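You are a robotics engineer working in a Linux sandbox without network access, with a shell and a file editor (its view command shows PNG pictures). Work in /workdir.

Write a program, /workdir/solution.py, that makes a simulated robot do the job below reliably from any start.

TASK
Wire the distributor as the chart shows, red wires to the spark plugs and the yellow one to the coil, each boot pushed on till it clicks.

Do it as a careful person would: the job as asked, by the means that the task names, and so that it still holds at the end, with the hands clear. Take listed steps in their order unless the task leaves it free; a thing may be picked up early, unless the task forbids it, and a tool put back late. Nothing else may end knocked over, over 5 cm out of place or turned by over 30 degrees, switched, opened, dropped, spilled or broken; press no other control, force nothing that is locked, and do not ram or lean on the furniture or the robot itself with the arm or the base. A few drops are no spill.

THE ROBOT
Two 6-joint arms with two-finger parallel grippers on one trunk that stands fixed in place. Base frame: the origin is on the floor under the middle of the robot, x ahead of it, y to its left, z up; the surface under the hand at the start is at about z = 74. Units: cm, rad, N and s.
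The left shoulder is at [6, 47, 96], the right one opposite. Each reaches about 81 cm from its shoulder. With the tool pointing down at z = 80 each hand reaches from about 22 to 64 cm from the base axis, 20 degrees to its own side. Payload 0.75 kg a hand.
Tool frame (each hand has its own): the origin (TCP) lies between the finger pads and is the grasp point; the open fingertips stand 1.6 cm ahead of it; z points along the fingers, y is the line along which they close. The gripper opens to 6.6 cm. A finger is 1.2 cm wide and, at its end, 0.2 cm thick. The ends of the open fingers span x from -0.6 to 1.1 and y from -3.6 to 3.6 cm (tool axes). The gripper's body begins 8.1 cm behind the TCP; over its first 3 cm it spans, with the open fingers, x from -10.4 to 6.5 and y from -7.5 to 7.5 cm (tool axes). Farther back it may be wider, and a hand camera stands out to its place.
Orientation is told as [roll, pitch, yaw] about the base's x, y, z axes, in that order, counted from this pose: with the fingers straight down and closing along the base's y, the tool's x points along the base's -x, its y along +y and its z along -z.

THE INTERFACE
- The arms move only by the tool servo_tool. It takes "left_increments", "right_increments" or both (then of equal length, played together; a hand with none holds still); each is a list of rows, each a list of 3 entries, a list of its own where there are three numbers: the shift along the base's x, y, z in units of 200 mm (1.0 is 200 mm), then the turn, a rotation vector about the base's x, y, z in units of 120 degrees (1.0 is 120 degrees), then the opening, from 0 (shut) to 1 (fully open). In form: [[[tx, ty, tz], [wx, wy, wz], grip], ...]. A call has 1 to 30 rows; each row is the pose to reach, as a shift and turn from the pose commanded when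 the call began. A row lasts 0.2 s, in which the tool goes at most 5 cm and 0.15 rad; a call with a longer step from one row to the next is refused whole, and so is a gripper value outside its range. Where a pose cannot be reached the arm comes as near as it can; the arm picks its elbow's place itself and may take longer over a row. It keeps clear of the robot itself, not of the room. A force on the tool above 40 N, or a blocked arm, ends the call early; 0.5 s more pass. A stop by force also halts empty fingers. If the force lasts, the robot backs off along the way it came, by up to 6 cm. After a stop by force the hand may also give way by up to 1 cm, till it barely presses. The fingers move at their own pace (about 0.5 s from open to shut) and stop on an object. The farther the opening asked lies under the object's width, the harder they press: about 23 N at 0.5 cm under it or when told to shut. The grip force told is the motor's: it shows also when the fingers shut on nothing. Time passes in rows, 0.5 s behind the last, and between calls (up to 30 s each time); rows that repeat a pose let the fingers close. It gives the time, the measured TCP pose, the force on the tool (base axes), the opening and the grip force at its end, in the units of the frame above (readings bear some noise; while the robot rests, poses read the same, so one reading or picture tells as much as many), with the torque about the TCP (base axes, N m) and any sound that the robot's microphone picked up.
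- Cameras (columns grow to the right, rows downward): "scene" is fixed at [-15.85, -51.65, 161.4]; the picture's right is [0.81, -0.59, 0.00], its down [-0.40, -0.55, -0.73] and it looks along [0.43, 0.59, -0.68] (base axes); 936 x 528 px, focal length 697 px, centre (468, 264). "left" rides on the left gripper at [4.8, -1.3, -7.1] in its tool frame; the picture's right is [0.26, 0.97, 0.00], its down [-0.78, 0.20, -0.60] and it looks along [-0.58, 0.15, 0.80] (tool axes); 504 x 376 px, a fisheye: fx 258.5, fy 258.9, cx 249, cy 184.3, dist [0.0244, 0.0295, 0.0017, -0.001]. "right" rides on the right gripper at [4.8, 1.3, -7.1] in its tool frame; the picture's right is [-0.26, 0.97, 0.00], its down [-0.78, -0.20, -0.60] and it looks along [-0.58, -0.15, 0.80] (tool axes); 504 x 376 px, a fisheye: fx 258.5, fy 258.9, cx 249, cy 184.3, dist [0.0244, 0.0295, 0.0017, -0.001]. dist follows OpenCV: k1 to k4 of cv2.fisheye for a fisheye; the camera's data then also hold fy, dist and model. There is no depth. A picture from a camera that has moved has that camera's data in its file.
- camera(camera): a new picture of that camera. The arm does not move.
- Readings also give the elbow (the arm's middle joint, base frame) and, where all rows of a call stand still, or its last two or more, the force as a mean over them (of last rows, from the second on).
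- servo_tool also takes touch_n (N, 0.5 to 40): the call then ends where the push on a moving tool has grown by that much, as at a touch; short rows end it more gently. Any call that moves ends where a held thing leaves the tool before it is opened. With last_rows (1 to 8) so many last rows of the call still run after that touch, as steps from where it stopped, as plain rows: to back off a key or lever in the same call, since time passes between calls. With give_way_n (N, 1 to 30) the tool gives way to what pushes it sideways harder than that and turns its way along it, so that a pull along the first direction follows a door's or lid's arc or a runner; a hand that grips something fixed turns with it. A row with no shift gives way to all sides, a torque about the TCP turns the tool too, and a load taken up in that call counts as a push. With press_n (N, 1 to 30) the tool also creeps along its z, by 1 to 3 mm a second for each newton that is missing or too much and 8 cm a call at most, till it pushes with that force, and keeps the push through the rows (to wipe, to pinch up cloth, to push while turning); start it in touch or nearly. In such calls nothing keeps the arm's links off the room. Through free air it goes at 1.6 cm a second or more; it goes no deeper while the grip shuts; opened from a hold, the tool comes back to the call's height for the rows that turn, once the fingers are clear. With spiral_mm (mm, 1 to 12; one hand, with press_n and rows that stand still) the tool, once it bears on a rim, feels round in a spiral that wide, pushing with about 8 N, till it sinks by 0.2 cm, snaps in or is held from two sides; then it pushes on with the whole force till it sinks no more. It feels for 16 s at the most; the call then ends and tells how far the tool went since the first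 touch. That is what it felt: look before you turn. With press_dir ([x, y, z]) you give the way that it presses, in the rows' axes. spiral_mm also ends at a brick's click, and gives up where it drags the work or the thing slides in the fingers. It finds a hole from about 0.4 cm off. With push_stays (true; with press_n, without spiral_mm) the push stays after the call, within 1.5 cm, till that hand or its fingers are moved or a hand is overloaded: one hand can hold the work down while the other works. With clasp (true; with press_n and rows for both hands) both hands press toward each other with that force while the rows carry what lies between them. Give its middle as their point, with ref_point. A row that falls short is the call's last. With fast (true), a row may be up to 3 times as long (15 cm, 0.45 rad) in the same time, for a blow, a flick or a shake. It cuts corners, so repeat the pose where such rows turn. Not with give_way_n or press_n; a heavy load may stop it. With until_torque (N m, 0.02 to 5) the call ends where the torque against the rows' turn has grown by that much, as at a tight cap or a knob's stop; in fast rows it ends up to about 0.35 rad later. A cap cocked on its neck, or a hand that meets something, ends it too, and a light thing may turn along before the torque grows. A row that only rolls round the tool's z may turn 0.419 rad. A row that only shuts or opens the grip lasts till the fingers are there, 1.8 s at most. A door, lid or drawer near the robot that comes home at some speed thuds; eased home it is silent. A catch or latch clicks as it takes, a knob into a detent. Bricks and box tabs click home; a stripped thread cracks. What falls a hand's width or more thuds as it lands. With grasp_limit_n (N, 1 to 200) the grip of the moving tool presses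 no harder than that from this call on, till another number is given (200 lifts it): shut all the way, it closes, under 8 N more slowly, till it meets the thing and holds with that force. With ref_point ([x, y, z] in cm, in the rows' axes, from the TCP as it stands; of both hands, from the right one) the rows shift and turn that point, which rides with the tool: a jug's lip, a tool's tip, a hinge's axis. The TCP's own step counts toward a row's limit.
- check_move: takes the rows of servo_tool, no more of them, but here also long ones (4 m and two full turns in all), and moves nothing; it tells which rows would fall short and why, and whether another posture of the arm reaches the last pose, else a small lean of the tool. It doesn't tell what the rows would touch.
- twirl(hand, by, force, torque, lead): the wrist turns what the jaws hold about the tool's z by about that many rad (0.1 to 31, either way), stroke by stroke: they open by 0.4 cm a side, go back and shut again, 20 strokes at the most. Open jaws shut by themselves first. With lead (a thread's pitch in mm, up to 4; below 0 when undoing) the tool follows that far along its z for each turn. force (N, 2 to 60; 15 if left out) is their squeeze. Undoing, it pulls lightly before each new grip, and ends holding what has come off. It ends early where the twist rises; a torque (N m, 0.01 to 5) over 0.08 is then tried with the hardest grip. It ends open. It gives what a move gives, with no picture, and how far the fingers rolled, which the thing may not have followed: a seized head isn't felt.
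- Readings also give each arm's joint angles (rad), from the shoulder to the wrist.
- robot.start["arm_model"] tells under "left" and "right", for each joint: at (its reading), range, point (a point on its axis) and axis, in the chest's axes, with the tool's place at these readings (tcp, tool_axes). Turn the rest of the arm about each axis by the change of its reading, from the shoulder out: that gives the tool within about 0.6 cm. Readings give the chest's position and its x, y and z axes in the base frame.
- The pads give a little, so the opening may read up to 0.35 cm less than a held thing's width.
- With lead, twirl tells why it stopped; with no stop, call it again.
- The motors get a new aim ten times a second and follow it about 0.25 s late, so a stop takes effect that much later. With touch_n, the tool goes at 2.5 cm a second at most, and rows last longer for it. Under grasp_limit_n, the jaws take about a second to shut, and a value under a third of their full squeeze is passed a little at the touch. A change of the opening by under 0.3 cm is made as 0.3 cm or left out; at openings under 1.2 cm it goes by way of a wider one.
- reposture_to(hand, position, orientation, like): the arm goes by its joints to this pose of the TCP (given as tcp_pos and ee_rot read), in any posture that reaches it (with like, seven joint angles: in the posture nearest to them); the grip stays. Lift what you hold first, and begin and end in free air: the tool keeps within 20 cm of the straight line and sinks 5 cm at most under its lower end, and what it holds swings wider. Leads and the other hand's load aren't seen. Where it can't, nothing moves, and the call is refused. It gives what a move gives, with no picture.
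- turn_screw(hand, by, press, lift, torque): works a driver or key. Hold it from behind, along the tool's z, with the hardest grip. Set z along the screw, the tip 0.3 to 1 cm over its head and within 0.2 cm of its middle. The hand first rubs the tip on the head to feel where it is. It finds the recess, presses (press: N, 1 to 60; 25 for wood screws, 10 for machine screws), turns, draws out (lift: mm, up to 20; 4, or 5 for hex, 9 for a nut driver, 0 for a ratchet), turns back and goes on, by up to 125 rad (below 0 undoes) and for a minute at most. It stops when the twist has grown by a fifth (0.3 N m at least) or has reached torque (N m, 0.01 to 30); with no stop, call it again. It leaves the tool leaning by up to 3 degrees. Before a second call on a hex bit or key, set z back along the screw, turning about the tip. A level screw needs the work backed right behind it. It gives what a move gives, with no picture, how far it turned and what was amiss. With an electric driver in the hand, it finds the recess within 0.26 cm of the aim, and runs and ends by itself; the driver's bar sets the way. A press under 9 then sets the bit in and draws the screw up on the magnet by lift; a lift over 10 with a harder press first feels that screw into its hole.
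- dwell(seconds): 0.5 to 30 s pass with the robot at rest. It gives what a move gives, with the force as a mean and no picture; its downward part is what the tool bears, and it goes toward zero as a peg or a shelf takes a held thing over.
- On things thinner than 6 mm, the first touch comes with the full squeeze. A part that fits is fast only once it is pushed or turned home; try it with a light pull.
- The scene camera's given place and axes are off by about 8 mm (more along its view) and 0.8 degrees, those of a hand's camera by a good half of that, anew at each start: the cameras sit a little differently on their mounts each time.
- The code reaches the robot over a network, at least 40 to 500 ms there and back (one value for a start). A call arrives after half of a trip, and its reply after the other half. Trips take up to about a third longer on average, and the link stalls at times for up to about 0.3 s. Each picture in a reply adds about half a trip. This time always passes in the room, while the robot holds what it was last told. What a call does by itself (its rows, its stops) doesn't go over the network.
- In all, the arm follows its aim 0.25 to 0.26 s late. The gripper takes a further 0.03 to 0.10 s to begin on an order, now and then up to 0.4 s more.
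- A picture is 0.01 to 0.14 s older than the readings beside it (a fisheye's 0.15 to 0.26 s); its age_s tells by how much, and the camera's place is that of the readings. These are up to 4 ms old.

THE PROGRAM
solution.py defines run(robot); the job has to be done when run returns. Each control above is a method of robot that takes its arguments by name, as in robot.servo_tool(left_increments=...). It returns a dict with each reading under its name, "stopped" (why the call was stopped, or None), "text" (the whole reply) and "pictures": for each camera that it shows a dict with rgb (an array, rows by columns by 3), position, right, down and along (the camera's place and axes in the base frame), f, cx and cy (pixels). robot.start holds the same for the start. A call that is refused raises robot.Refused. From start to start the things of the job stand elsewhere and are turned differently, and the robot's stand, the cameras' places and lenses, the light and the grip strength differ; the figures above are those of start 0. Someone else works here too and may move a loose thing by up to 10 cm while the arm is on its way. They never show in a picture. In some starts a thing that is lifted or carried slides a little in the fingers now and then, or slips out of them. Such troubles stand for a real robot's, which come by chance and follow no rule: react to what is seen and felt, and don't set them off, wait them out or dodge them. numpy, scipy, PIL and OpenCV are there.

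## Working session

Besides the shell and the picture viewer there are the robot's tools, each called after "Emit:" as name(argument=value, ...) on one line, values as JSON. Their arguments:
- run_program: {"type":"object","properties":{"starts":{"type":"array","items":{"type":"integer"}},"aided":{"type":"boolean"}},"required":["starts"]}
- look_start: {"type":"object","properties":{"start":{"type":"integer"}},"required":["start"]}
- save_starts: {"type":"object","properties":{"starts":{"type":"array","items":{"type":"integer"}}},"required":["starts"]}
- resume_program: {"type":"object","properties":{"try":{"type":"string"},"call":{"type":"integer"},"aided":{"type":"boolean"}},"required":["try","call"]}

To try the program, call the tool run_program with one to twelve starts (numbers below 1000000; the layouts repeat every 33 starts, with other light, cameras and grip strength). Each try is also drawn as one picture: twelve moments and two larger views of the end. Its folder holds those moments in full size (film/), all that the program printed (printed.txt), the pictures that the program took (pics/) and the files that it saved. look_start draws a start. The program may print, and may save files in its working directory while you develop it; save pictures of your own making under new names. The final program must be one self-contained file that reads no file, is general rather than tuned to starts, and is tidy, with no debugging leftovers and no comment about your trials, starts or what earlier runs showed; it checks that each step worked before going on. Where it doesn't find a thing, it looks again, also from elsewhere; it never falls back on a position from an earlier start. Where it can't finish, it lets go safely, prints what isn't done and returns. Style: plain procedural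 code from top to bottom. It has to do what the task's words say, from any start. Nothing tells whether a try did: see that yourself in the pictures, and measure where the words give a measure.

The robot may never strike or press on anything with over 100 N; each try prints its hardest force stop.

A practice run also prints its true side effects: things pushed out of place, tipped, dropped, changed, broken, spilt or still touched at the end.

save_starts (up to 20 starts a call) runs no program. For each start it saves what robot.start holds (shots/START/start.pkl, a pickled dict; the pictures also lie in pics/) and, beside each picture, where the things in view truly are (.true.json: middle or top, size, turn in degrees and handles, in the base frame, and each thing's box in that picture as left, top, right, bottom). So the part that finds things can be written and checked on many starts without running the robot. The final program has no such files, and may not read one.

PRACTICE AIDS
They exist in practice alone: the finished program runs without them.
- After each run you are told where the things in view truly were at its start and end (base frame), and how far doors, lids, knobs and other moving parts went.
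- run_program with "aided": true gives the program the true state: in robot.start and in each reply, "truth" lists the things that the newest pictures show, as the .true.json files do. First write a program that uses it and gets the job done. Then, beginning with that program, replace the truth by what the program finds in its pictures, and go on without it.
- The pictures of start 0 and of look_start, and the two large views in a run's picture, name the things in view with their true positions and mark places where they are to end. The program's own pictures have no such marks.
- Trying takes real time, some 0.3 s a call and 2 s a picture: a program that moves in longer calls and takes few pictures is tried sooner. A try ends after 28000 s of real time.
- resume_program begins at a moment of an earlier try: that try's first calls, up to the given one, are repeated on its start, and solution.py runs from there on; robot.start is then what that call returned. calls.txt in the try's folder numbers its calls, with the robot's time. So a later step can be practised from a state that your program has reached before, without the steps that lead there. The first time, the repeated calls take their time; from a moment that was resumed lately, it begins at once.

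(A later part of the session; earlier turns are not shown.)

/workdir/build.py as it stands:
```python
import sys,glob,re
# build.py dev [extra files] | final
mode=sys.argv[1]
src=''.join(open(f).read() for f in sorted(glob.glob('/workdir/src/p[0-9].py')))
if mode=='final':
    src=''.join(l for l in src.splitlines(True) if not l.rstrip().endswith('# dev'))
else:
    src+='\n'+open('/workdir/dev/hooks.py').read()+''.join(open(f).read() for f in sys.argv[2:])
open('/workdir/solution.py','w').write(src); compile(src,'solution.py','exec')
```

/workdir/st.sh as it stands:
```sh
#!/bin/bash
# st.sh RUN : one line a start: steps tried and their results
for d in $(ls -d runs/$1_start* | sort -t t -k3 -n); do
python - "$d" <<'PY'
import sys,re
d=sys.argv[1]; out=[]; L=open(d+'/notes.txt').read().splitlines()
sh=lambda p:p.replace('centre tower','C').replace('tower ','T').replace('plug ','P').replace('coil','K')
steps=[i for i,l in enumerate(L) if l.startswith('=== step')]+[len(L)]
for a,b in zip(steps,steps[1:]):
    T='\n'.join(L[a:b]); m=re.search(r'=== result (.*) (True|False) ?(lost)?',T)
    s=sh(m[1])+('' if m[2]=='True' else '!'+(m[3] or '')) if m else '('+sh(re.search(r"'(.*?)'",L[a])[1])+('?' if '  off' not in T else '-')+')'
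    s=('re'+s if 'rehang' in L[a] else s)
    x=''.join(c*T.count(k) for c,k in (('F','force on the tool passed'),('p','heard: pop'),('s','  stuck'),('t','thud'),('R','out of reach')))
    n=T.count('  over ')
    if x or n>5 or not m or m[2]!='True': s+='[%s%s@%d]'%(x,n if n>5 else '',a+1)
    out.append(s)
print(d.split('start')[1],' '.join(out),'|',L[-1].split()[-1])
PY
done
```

Emit:
run_program(starts=[19,20,21,22,24,25,26,27,28,37,43,51], aided=true)

```text
start 19: the program ran to its end; ended at 1040 s after 483 calls; force stops 0; side effects: none; picture: runs/025_start19/film.png
truly, at the start (base frame, cm): red plug wire middle [41.9, 35.6, 74.4]; red boot middle [26.8, 35.2, 74.9], turned -98.0 degrees; red boot middle [56.4, 31.2, 74.9], turned -98.0 degrees; red plug wire middle [43.4, 42.4, 74.4]; red boot middle [28.4, 41.5, 74.9], turned -96.0 degrees; red boot middle [58.0, 38.5, 74.9], turned -96.0 degrees; red plug wire middle [43.2, 51.4, 74.4]; red boot middle [28.2, 50.7, 74.9], turned -97.0 degrees; red boot middle [57.8, 47.3, 74.9], turned -97.0 degrees; red plug wire middle [55.7, -16.4, 74.4]; red boot middle [40.7, -14.8, 74.9], turned -86.0 degrees; red boot middle [70.4, -12.9, 74.9], turned -86.0 degrees; yellow coil wire middle [46.4, -23.4, 74.4]; yellow boot middle [31.5, -21.2, 74.9], turned -89.0 degrees; yellow boot middle [61.3, -20.7, 74.9], turned -89.0 degrees
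truly, at the end (base frame, cm): red plug wire middle [42.0, 7.7, 94.1]; red boot middle [39.1, 12.7, 86.9], turned 89.0 degrees; red boot middle [47.7, 6.0, 85.5], turned -29.0 degrees; red plug wire middle [39.8, 12.7, 93.5]; red boot middle [33.9, 7.4, 86.9], turned -73.0 degrees; red boot middle [47.7, 14.0, 85.5], turned -16.0 degrees; red plug wire middle [39.8, 19.0, 93.4]; red boot middle [33.9, 12.6, 86.9], turned -84.0 degrees; red boot middle [47.7, 22.0, 85.5], turned -1.0 degrees; red plug wire middle [44.4, 2.6, 94.3]; red boot middle [39.0, 7.4, 86.9], turned -63.0 degrees; red boot middle [47.7, -2.0, 85.5], turned 105.0 degrees; yellow coil wire middle [38.7, 4.7, 95.6]; yellow boot middle [36.5, 9.9, 88.2], turned 19.0 degrees; yellow boot middle [36.1, -2.5, 88.0], turned 102.0 degrees

start 20: the program ran to its end; ended at 621 s after 334 calls; force stops 0; side effects: none; picture: runs/025_start20/film.png
truly, at the start (base frame, cm): red plug wire middle [40.1, 35.3, 74.4]; red boot middle [25.7, 30.9, 74.9], turned -82.0 degrees; red boot middle [55.2, 34.9, 74.9], turned -82.0 degrees; red plug wire middle [41.7, 43.3, 74.4]; red boot middle [26.9, 40.5, 74.9], turned -89.0 degrees; red boot middle [56.7, 41.2, 74.9], turned -89.0 degrees; red plug wire middle [44.4, 51.0, 74.4]; red boot middle [29.4, 51.3, 74.9], turned -100.0 degrees; red boot middle [58.7, 46.0, 74.9], turned -100.0 degrees; red plug wire middle [47.4, -15.6, 74.4]; red boot middle [32.6, -12.9, 74.9], turned -91.0 degrees; red boot middle [62.4, -13.5, 74.9], turned -91.0 degrees; yellow coil wire middle [42.9, -21.0, 74.4]; yellow boot middle [28.4, -16.7, 74.9], turned -97.0 degrees; yellow boot middle [57.9, -20.5, 74.9], turned -97.0 degrees; wiring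 chart middle [73.6, 42.1, 87.3], turned -86.0 degrees
truly, at the end (base frame, cm): red plug wire middle [42.6, 7.7, 94.3]; red boot middle [39.1, 12.7, 86.9], turned 98.0 degrees; red boot middle [47.8, 5.9, 85.6], turned -37.0 degrees; red plug wire middle [39.9, 12.7, 93.5]; red boot middle [33.9, 7.4, 86.9], turned -76.0 degrees; red boot middle [47.7, 14.0, 85.5], turned -18.0 degrees; red plug wire middle [40.6, 18.0, 93.7]; red boot middle [33.9, 12.6, 86.9], turned -88.0 degrees; red boot middle [47.8, 22.0, 85.6], turned 49.0 degrees; red plug wire middle [43.5, 2.2, 94.4]; red boot middle [39.1, 7.4, 86.9], turned -76.0 degrees; red boot middle [47.7, -2.0, 85.5], turned 112.0 degrees; yellow coil wire middle [37.0, 4.6, 96.1]; yellow boot middle [36.5, 10.2, 88.2], turned -53.0 degrees; yellow boot middle [36.0, -2.5, 87.9], turned 125.0 degrees

start 21: the program ran to its end; ended at 783 s after 370 calls; force stops 0; side effects: none; picture: runs/025_start21/film.png
truly, at the start (base frame, cm): red plug wire middle [39.8, 25.4, 74.4]; red boot middle [25.3, 21.2, 74.9], turned -83.0 degrees; red boot middle [54.9, 24.9, 74.9], turned -83.0 degrees; red plug wire middle [50.1, 28.8, 75.1]; red boot middle [35.3, 32.0, 74.9], turned -111.0 degrees; red boot middle [63.1, 21.3, 74.9], turned -111.0 degrees; red plug wire middle [46.9, 42.6, 74.4]; red boot middle [32.9, 37.0, 74.9], turned -77.0 degrees; red boot middle [62.0, 43.6, 74.9], turned -77.0 degrees; red plug wire middle [46.9, -25.1, 74.4]; red boot middle [32.0, -22.3, 74.9], turned -91.0 degrees; red boot middle [61.8, -23.0, 74.9], turned -91.0 degrees; yellow coil wire middle [43.4, -34.0, 74.4]; yellow boot middle [28.3, -33.4, 74.9], turned -83.0 degrees; yellow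 boot middle [57.9, -29.8, 74.9], turned -83.0 degrees
truly, at the end (base frame, cm): red plug wire middle [40.2, 1.9, 93.7]; red boot middle [33.9, -2.6, 86.9], turned -67.0 degrees; red boot middle [47.7, 4.0, 85.5], turned 64.0 degrees; red plug wire middle [40.2, 9.3, 93.3]; red boot middle [34.0, 2.6, 86.9], turned -99.0 degrees; red boot middle [47.7, 12.0, 85.5], turned 0.0 degrees; red plug wire middle [44.4, -0.4, 94.4]; red boot middle [39.1, 2.6, 86.9], turned 134.0 degrees; red boot middle [47.7, -4.0, 85.5], turned -80.0 degrees; red plug wire middle [44.4, -7.2, 94.4]; red boot middle [39.1, -2.6, 86.9], turned -52.0 degrees; red boot middle [47.7, -12.1, 85.5], turned 126.0 degrees; yellow coil wire middle [35.7, -6.3, 96.2]; yellow boot middle [36.5, 0.0, 88.1], turned -76.0 degrees; yellow boot middle [36.0, -12.5, 87.9], turned 126.0 degrees

start 22: the program ran to its end; ended at 981 s after 437 calls; force stops 0; side effects: none; picture: runs/025_start22/film.png
truly, at the start (base frame, cm): red plug wire middle [53.3, 30.8, 74.4]; red boot middle [38.2, 30.1, 74.9], turned -96.0 degrees; red boot middle [67.9, 26.8, 74.9], turned -96.0 degrees; red plug wire middle [46.5, 36.5, 74.4]; red boot middle [31.6, 34.0, 74.9], turned -89.0 degrees; red boot middle [61.4, 34.3, 74.9], turned -89.0 degrees; red plug wire middle [49.1, 47.7, 74.4]; red boot middle [35.3, 41.5, 74.9], turned -75.0 degrees; red boot middle [64.1, 49.3, 74.9], turned -75.0 degrees; red plug wire middle [56.1, -18.8, 74.4]; red boot middle [41.1, -16.8, 74.9], turned -88.0 degrees; red boot middle [70.9, -15.9, 74.9], turned -88.0 degrees; yellow coil wire middle [55.7, -31.2, 74.4]; yellow boot middle [41.0, -27.9, 74.9], turned -93.0 degrees; yellow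 boot middle [70.7, -29.7, 74.9], turned -93.0 degrees
truly, at the end (base frame, cm): red plug wire middle [44.8, 7.6, 93.5]; red boot middle [38.9, 2.4, 86.9], turned -76.0 degrees; red boot middle [52.7, 9.0, 85.5], turned -2.0 degrees; red plug wire middle [48.1, 3.4, 94.5]; red boot middle [52.7, 0.9, 85.6], turned -79.0 degrees; red boot middle [44.1, 7.7, 86.9], turned 37.0 degrees; red plug wire middle [44.6, 14.2, 93.3]; red boot middle [38.9, 7.6, 86.9], turned -66.0 degrees; red boot middle [52.7, 17.0, 85.5], turned -15.0 degrees; red plug wire middle [49.7, -2.2, 94.1]; red boot middle [44.1, 2.3, 86.9], turned 38.0 degrees; red boot middle [52.7, -7.0, 85.5], turned -45.0 degrees; yellow coil wire middle [43.6, -0.8, 95.6]; yellow boot middle [41.5, 5.0, 88.1], turned -26.0 degrees; yellow boot middle [41.0, -7.6, 88.0], turned 104.0 degrees

start 24: the program ran to its end; ended at 620 s after 335 calls; force stops 0; side effects: none; picture: runs/025_start24/film.png
truly, at the start (base frame, cm): red plug wire middle [36.7, 35.4, 74.4]; red boot middle [21.7, 34.1, 74.9], turned -94.0 degrees; red boot middle [51.4, 31.8, 74.9], turned -94.0 degrees; red plug wire middle [39.0, 40.9, 74.4]; red boot middle [24.0, 39.6, 74.9], turned -94.0 degrees; red boot middle [53.7, 37.4, 74.9], turned -94.0 degrees; red plug wire middle [40.4, 46.6, 74.4]; red boot middle [25.6, 43.6, 74.9], turned -88.0 degrees; red boot middle [55.4, 44.8, 74.9], turned -88.0 degrees; red plug wire middle [37.8, -17.1, 74.4]; red boot middle [23.1, -13.6, 74.9], turned -94.0 degrees; red boot middle [52.9, -15.7, 74.9], turned -94.0 degrees; yellow coil wire middle [41.2, -22.8, 74.4]; yellow boot middle [26.5, -19.4, 74.9], turned -94.0 degrees; yellow boot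 middle [56.2, -21.2, 74.9], turned -94.0 degrees
truly, at the end (base frame, cm): red plug wire middle [38.4, 9.4, 94.6]; red boot middle [42.8, 6.0, 85.5], turned -46.0 degrees; red boot middle [34.0, 12.7, 87.0], turned 125.0 degrees; red plug wire middle [35.8, 11.6, 93.8]; red boot middle [28.9, 7.4, 86.9], turned -75.0 degrees; red boot middle [42.7, 14.1, 85.5], turned 87.0 degrees; red plug wire middle [35.5, 18.0, 93.6]; red boot middle [28.9, 12.6, 86.9], turned -76.0 degrees; red boot middle [42.7, 22.0, 85.5], turned 73.0 degrees; red plug wire middle [37.8, 1.4, 94.2]; red boot middle [34.1, 7.4, 86.9], turned -58.0 degrees; red boot middle [42.7, -2.2, 85.6], turned 150.0 degrees; yellow coil wire middle [31.1, 3.3, 96.2]; yellow boot middle [31.5, 10.0, 88.1], turned -95.0 degrees; yellow boot middle [31.0, -2.5, 87.9], turned 95.0 degrees; wiring chart middle [70.6, 48.1, 87.3], turned -87.0 degrees

start 25: the program ran to its end; ended at 665 s after 337 calls; force stops 0; side effects: none; picture: runs/025_start25/film.png
truly, at the start (base frame, cm): red plug wire middle [43.9, 39.7, 74.4]; red boot middle [29.2, 36.4, 74.9], turned -86.0 degrees; red boot middle [58.9, 38.2, 74.9], turned -86.0 degrees; red plug wire middle [41.2, 46.7, 74.4]; red boot middle [26.4, 43.8, 74.9], turned -88.0 degrees; red boot middle [56.2, 44.8, 74.9], turned -88.0 degrees; red plug wire middle [44.4, 53.4, 74.4]; red boot middle [29.4, 52.1, 74.9], turned -94.0 degrees; red boot middle [59.1, 49.9, 74.9], turned -94.0 degrees; red plug wire middle [49.6, -12.1, 74.4]; red boot middle [34.5, -10.5, 74.9], turned -87.0 degrees; red boot middle [64.3, -8.8, 74.9], turned -87.0 degrees; yellow coil wire middle [44.2, -18.3, 74.4]; yellow boot middle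 [29.0, -18.8, 74.9], turned -78.0 degrees; yellow boot middle [58.6, -13.5, 74.9], turned -82.0 degrees; booster middle [35.5, -77.5, 75.8], turned -20.0 degrees
truly, at the end (base frame, cm): red plug wire middle [43.3, 14.2, 94.6]; red boot middle [47.7, 11.0, 85.5], turned -36.0 degrees; red boot middle [39.1, 17.6, 86.9], turned 130.0 degrees; red plug wire middle [39.7, 17.8, 93.5]; red boot middle [33.9, 12.4, 86.9], turned -70.0 degrees; red boot middle [47.7, 19.0, 85.5], turned -20.0 degrees; red plug wire middle [39.8, 24.0, 93.4]; red boot middle [33.9, 17.6, 86.9], turned -85.0 degrees; red boot middle [47.7, 27.0, 85.5], turned -9.0 degrees; red plug wire middle [43.2, 7.1, 94.3]; red boot middle [39.1, 12.5, 86.9], turned -67.0 degrees; red boot middle [47.8, 3.0, 85.5], turned 139.0 degrees; yellow coil wire middle [36.5, 9.2, 96.2]; yellow boot middle [36.4, 15.1, 88.1], turned -59.0 degrees; yellow boot middle [36.0, 2.5, 87.9], turned 124.0 degrees; booster middle [35.5, -77.5, 75.8], turned -20.0 degrees

start 26: the program ran to its end; ended at 683 s after 376 calls; force stops 0; side effects: none; picture: runs/025_start26/film.png
truly, at the start (base frame, cm): red plug wire middle [37.9, 34.3, 74.4]; red boot middle [22.8, 33.3, 74.9], turned -95.0 degrees; red boot middle [52.5, 30.5, 74.9], turned -95.0 degrees; red plug wire middle [37.5, 41.3, 74.4]; red boot middle [22.4, 41.0, 74.9], turned -98.0 degrees; red boot middle [51.9, 36.9, 74.9], turned -98.0 degrees; red plug wire middle [35.8, 48.8, 74.4]; red boot middle [20.8, 50.2, 74.9], turned -104.0 degrees; red boot middle [49.6, 42.7, 74.9], turned -104.0 degrees; red plug wire middle [46.8, -17.6, 74.4]; red boot middle [32.9, -11.5, 74.9], turned -104.0 degrees; red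 boot middle [61.8, -18.8, 74.9], turned -104.0 degrees; yellow coil wire middle [35.2, -22.1, 74.4]; yellow boot middle [21.2, -16.6, 74.9], turned -102.0 degrees; yellow boot middle [50.3, -22.9, 74.9], turned -102.0 degrees; wiring chart middle [70.2, 37.5, 87.3], turned -87.0 degrees
truly, at the end (base frame, cm): red plug wire middle [38.5, 9.2, 94.6]; red boot middle [42.7, 5.9, 85.5], turned -47.0 degrees; red boot middle [34.1, 12.6, 86.9], turned 120.0 degrees; red plug wire middle [36.1, 11.2, 93.9]; red boot middle [28.9, 7.4, 86.9], turned -78.0 degrees; red boot middle [42.7, 14.0, 85.5], turned 92.0 degrees; red plug wire middle [36.0, 17.7, 93.7]; red boot middle [28.9, 12.6, 86.9], turned -85.0 degrees; red boot middle [42.7, 22.0, 85.5], turned 79.0 degrees; red plug wire middle [39.0, 2.4, 94.4]; red boot middle [34.1, 7.4, 86.9], turned -69.0 degrees; red boot middle [42.7, -2.0, 85.5], turned 110.0 degrees; yellow coil wire middle [31.7, 3.4, 96.2]; yellow boot middle [31.5, 10.0, 88.1], turned -84.0 degrees; yellow boot middle [31.0, -2.5, 87.9], turned 93.0 degrees

start 27: the program ran to its end; ended at 1365 s after 571 calls; force stops 0; side effects: none; picture: runs/025_start27/film.png
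truly, at the start (base frame, cm): red plug wire middle [40.1, 33.4, 74.4]; red boot middle [26.0, 28.1, 74.9], turned -79.0 degrees; red boot middle [55.2, 33.9, 74.9], turned -79.0 degrees; red plug wire middle [39.7, 41.3, 74.4]; red boot middle [24.7, 39.2, 74.9], turned -91.0 degrees; red boot middle [54.5, 38.6, 74.9], turned -91.0 degrees; red plug wire middle [42.4, 50.9, 74.4]; red boot middle [27.4, 52.0, 74.9], turned -103.0 degrees; red boot middle [56.4, 45.1, 74.9], turned -103.0 degrees; red plug wire middle [41.9, -16.9, 74.4]; red boot middle [27.0, -14.2, 74.9], turned -91.0 degrees; red boot middle [56.8, -14.6, 74.9], turned -91.0 degrees; yellow coil wire middle [56.7, -23.1, 74.4]; yellow boot middle [41.9, -26.0, 74.9], turned -70.0 degrees; yellow boot middle [69.8, -15.6, 74.9], turned -70.0 degrees
truly, at the end (base frame, cm): red plug wire middle [42.9, 8.5, 94.5]; red boot middle [39.1, 12.6, 86.9], turned 104.0 degrees; red boot middle [47.7, 6.0, 85.5], turned -61.0 degrees; red plug wire middle [39.8, 12.8, 93.5]; red boot middle [33.9, 7.4, 86.9], turned -70.0 degrees; red boot middle [47.7, 14.0, 85.5], turned -24.0 degrees; red plug wire middle [45.4, 29.5, 83.5]; red boot middle [38.4, 40.6, 76.0], turned 157.0 degrees; red boot middle [47.8, 21.9, 85.6], turned -152.0 degrees; red plug wire middle [42.4, 1.5, 94.0]; red boot middle [39.0, 7.4, 86.9], turned -58.0 degrees; red boot middle [47.8, -2.0, 85.5], turned 174.0 degrees; yellow coil wire middle [38.5, 3.6, 95.7]; yellow boot middle [36.5, 10.0, 88.1], turned -84.0 degrees; yellow boot middle [36.0, -2.5, 87.9], turned 70.0 degrees
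Not done: no boot on the tower 1

start 28: the program ran to its end; ended at 691 s after 347 calls; force stops 0; side effects: none; picture: runs/025_start28/film.png
truly, at the start (base frame, cm): red plug wire middle [34.3, 23.4, 74.4]; red boot middle [20.1, 18.2, 74.9], turned -79.0 degrees; red boot middle [49.4, 23.9, 74.9], turned -79.0 degrees; red plug wire middle [37.2, 32.2, 74.4]; red boot middle [22.3, 29.7, 74.9], turned -89.0 degrees; red boot middle [52.1, 29.9, 74.9], turned -90.0 degrees; red plug wire middle [36.0, 41.0, 74.4]; red boot middle [21.8, 36.0, 74.9], turned -80.0 degrees; red boot middle [51.1, 41.3, 74.9], turned -80.0 degrees; red plug wire middle [44.5, -25.9, 74.8]; red boot middle [30.1, -21.9, 74.9], turned -97.0 degrees; red boot middle [59.7, -25.6, 74.9], turned -97.0 degrees; yellow coil wire middle [36.8, -31.2, 74.4]; yellow boot middle [21.7, -30.3, 74.9], turned -84.0 degrees; yellow boot middle [51.4, -27.3, 74.9], turned -84.0 degrees
truly, at the end (base frame, cm): red plug wire middle [36.2, 1.1, 93.9]; red boot middle [28.9, -2.6, 86.9], turned -78.0 degrees; red boot middle [42.7, 4.0, 85.5], turned 95.0 degrees; red plug wire middle [39.1, -0.7, 94.5]; red boot middle [34.1, 2.6, 86.9], turned 116.0 degrees; red boot middle [42.7, -4.0, 85.5], turned -90.0 degrees; red plug wire middle [36.2, 7.7, 93.6]; red boot middle [28.9, 2.6, 86.9], turned -77.0 degrees; red boot middle [42.7, 12.0, 85.5], turned 96.0 degrees; red plug wire middle [38.3, -8.4, 94.1]; red boot middle [34.1, -2.5, 86.9], turned -65.0 degrees; red boot middle [42.8, -12.0, 85.5], turned 144.0 degrees; yellow coil wire middle [31.2, -6.4, 96.2]; yellow boot middle [31.5, 0.1, 88.1], turned -102.0 degrees; yellow boot middle [31.0, -12.5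, 87.9], turned 95.0 degrees

start 37: the program ran to its end; ended at 702 s after 365 calls; force stops 0; side effects: none; picture: runs/025_start37/film.png
truly, at the start (base frame, cm): red plug wire middle [49.3, 35.4, 74.4]; red boot middle [34.3, 34.2, 74.9], turned -94.0 degrees; red boot middle [64.0, 31.8, 74.9], turned -95.0 degrees; red plug wire middle [47.3, 42.2, 74.4]; red boot middle [32.3, 41.2, 74.9], turned -96.0 degrees; red boot middle [61.9, 38.3, 74.9], turned -96.0 degrees; red plug wire middle [48.1, 51.6, 74.4]; red boot middle [33.8, 46.6, 74.9], turned -80.0 degrees; red boot middle [63.2, 51.9, 74.9], turned -80.0 degrees; red plug wire middle [53.8, -15.1, 74.4]; red boot middle [39.2, -11.4, 74.9], turned -95.0 degrees; red boot middle [68.8, -13.9, 74.9], turned -95.0 degrees; yellow coil wire middle [50.3, -19.7, 74.4]; yellow boot middle [35.4, -16.9, 74.9], turned -92.0 degrees; yellow boot middle [65.2, -17.7, 74.9], turned -92.0 degrees
truly, at the end (base frame, cm): red plug wire middle [44.8, 12.9, 93.5]; red boot middle [38.9, 7.4, 86.9], turned -67.0 degrees; red boot middle [52.7, 14.0, 85.5], turned -26.0 degrees; red plug wire middle [44.6, 19.1, 93.3]; red boot middle [38.9, 12.6, 86.9], turned -67.0 degrees; red boot middle [52.7, 22.0, 85.5], turned -10.0 degrees; red plug wire middle [47.6, 8.3, 94.3]; red boot middle [52.7, 6.0, 85.5], turned -98.0 degrees; red boot middle [44.1, 12.7, 86.9], turned 29.0 degrees; red plug wire middle [48.2, 2.3, 94.4]; red boot middle [44.1, 7.4, 86.9], turned -30.0 degrees; red boot middle [52.8, -2.0, 85.5], turned 169.0 degrees; yellow coil wire middle [37.7, 3.0, 94.0]; yellow boot middle [41.4, 10.0, 88.2], turned -133.0 degrees; yellow boot middle [40.9, -2.6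, 87.9], turned 127.0 degrees

start 43: the program ran to its end; ended at 698 s after 354 calls; force stops 0; side effects: none; picture: runs/025_start43/film.png
truly, at the start (base frame, cm): red plug wire middle [44.4, 34.7, 74.4]; red boot middle [29.4, 33.8, 74.9], turned -95.0 degrees; red boot middle [59.0, 31.0, 74.9], turned -95.0 degrees; red plug wire middle [43.9, 43.0, 74.4]; red boot middle [28.8, 42.0, 74.9], turned -95.0 degrees; red boot middle [58.5, 39.2, 74.9], turned -95.0 degrees; red plug wire middle [41.2, 49.9, 74.4]; red boot middle [26.2, 50.9, 74.9], turned -103.0 degrees; red boot middle [55.2, 44.3, 74.9], turned -103.0 degrees; red plug wire middle [45.2, -15.2, 74.4]; red boot middle [30.8, -10.6, 74.9], turned -99.0 degrees; red boot middle [60.3, -15.0, 74.9], turned -98.0 degrees; yellow coil wire middle [41.3, -25.3, 74.4]; yellow boot middle [26.4, -22.9, 74.9], turned -90.0 degrees; yellow boot middle [56.2, -22.8, 74.9], turned -90.0 degrees
truly, at the end (base frame, cm): red plug wire middle [42.2, 7.4, 94.2]; red boot middle [39.1, 12.7, 86.9], turned 100.0 degrees; red boot middle [47.7, 5.8, 85.6], turned -33.0 degrees; red plug wire middle [39.9, 12.7, 93.5]; red boot middle [33.9, 7.4, 86.9], turned -74.0 degrees; red boot middle [47.7, 14.0, 85.5], turned -15.0 degrees; red plug wire middle [39.7, 19.0, 93.3]; red boot middle [33.9, 12.6, 86.9], turned -75.0 degrees; red boot middle [47.7, 22.0, 85.5], turned -14.0 degrees; red plug wire middle [43.2, 3.0, 94.4]; red boot middle [39.0, 7.4, 86.9], turned -19.0 degrees; red boot middle [47.8, -2.0, 85.5], turned 171.0 degrees; yellow coil wire middle [37.2, 4.5, 96.1]; yellow boot middle [36.5, 10.0, 88.1], turned -51.0 degrees; yellow boot middle [36.0, -2.5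, 87.9], turned 123.0 degrees

start 51: the program ran to its end; ended at 744 s after 390 calls; force stops 0; side effects: none; picture: runs/025_start51/film.png
truly, at the start (base frame, cm): red plug wire middle [34.5, 36.0, 74.4]; red boot middle [19.7, 33.7, 74.9], turned -90.0 degrees; red boot middle [49.5, 33.6, 74.9], turned -90.0 degrees; red plug wire middle [39.2, 39.8, 74.4]; red boot middle [24.3, 37.4, 74.9], turned -90.0 degrees; red boot middle [54.1, 37.4, 74.9], turned -90.0 degrees; red plug wire middle [40.1, 49.1, 74.4]; red boot middle [25.0, 49.3, 74.9], turned -100.0 degrees; red boot middle [54.3, 44.2, 74.9], turned -100.0 degrees; red plug wire middle [48.2, -10.1, 74.4]; red boot middle [33.3, -12.9, 74.9], turned -70.0 degrees; red boot middle [61.3, -2.7, 74.9], turned -70.0 degrees; yellow coil wire middle [35.5, -22.0, 74.4]; yellow boot middle [20.8, -18.3, 74.9], turned -95.0 degrees; yellow boot middle [50.5, -20.8, 74.9], turned -95.0 degrees
truly, at the end (base frame, cm): red plug wire middle [35.8, 17.9, 93.6]; red boot middle [28.9, 12.6, 86.9], turned -77.0 degrees; red boot middle [42.7, 22.0, 85.5], turned 84.0 degrees; red plug wire middle [38.9, 9.9, 94.5]; red boot middle [42.7, 6.0, 85.5], turned -48.0 degrees; red boot middle [34.1, 12.6, 86.9], turned 138.0 degrees; red plug wire middle [35.8, 11.5, 93.9]; red boot middle [28.9, 7.3, 86.9], turned -84.0 degrees; red boot middle [42.7, 14.1, 85.5], turned 80.0 degrees; red plug wire middle [39.0, 2.1, 94.4]; red boot middle [34.1, 7.4, 86.9], turned -71.0 degrees; red boot middle [42.7, -2.1, 85.6], turned 103.0 degrees; yellow coil wire middle [31.5, 3.4, 96.2]; yellow boot middle [31.5, 10.0, 88.1], turned -91.0 degrees; yellow boot middle [31.0, -2.5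, 87.9], turned 95.0 degrees
```

```bash
cd /workdir; cp -r src src_v5; python build.py final; cp solution.py final_v5.py; ./st.sh 025 | sort -n | cut -c1-420; cd dev; python t30.py 025 | cut -c5- | awk '{d=$(NF-4); if (d>22||d<-22||$NF>-4) print}'
```

```text
19 T3 P3 T4 P4 K C![sss9@455] (C-)[@623] (C-)[@678] reK[p@744] C T2 P2 T1 P1 | 483
20 T3 P3 T4 P4 K C T2 P2 T1 P1 | 334
21 aside T3 P3 T4 P4 K!lost[t@446] K C T2 P2 T1 P1 | 370
22 T3 P3 T4 (P4?)[@335] reT4[p@422] (P4-)[@498] P4 K C T2 P2 T1 P1 | 437
24 P3 T3 T4 P4 C K T2 P2 T1 P1 | 335
25 P3 T3 T4 P4 K C T2 P2 T1 P1 | 337
26 P3 T3 T4![@227] T4 P4[9@420] C K T2 P2 T1 P1 | 376
27 T3 P3 P4 T4 C K T2 P2 P1 (T1?)[@786] reP1[p@852] (T1-)[@931] (T1-)[@951] (T1?)[@976] reP1[p@1043] (T1-)[@1123] (T1-)[@1160] (T1-)[@1182] re(P1?)[@1216] (T1?)[@1231] re(P1?)[@1304] (T1?)[@1325] | 571
28 T3 P3 (T4-)[@257] T4 P4 C K T2 P2 T1 P1 | 347
37 T3 P3 T4![@250] P4 T4 K C T2 P2 T1 P1 | 365
43 T3 P3 P4 T4 K C T2 P2 T1 P1 | 354
51 P3 T3 aside T4 P4 C K T2 P2 (T1-)[@803] (T1-)[@846] T1 P1 | 390Traceback (most recent call last):
  File "/workdir/dev/t30.py", line 10, in <module>
    spin=int(re.findall(r'seat .* spin (\d+)',T)[-1]); tn=re.findall(r'held mouth.*TRUE (\[.*\]) y(\S+) t(\S+)',T)
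             ~~~~~~~~~~~~~~~~~~~~~~~~~~~~~~~~~~~^^^^
IndexError: list index out of range
```

```bash
cd /workdir && ls && wc -l src/*.py && ls runs 2>/dev/null | tail -5; cat n.sh st.sh rs.sh
```

```text
build.py
dev
final_v5.py
mk.sh
mont.py
n.sh
nt.sh
pics
resume.json
rs.sh
runs
shots
show.py
solution.py
src
src_v1
src_v2
src_v3
src_v4
src_v5
st.sh
start0
tmp_f.png
v
  234 src/p1.py
  340 src/p2.py
  215 src/p3.py
  145 src/p4.py
  145 src/p5.py
  296 src/p6.py
  206 src/p7.py
 1581 total
025_start27
025_start28
025_start37
025_start43
025_start51
#!/bin/bash
# n.sh run from to [more excluded]
sed -n "$2,$3p" runs/$1/notes.txt | grep -Ev "miss|track|cmd.*None $|trace|route|  off |doubt [0-9][0-9][0-9]|plan.*cost [0-9][0-9][0-9]|  still|TEXT.*snap${4:+|$4}" | sed 's/  */ /g; s/\[ /[/g; s/ \]/]/g; s/[a-z]* joints allow[^|]*|//; s/stops so far[^|]*|//; s/ (the readings.*//; s/bow \[[^]]*\]//; s/ aside 0.0//; s/ skew 0//; s/array//g' | uniq | cut -c1-${W:-170}
#!/bin/bash
# st.sh RUN : one line a start: steps tried and their results
for d in $(ls -d runs/$1_start* | sort -t t -k3 -n); do
python - "$d" <<'PY'
import sys,re
d=sys.argv[1]; out=[]; L=open(d+'/notes.txt').read().splitlines()
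sh=lambda p:p.replace('centre tower','C').replace('tower ','T').replace('plug ','P').replace('coil','K')
steps=[i for i,l in enumerate(L) if l.startswith('=== step')]+[len(L)]
for a,b in zip(steps,steps[1:]):
    T='\n'.join(L[a:b]); m=re.search(r'=== result (.*) (True|False) ?(lost)?',T)
    s=sh(m[1])+('' if m[2]=='True' else '!'+(m[3] or '')) if m else '('+sh(re.search(r"'(.*?)'",L[a])[1])+('?' if '  off' not in T else '-')+')'
    s=('re'+s if 'rehang' in L[a] else s)
    x=''.join(c*T.count(k) for c,k in (('F','force on the tool passed'),('p','heard: pop'),('s','  stuck'),('t','thud'),('R','out of reach')))
    n=T.count('  over ')
    if x or n>5 or not m or m[2]!='True': s+='[%s%s@%d]'%(x,n if n>5 else '',a+1)
    out.append(s)
print(d.split('start')[1],' '.join(out),'|',L[-1].split()[-1])
PY
done
#!/bin/bash
# rs.sh run call code [extra files]
python -c "import json,sys; json.dump([sys.argv[1],int(sys.argv[2]),sys.argv[3]],open('/workdir/resume.json','w'))" "$1" "$2" "$3"
shift 3; python build.py dev dev/resume.py "$@"
```

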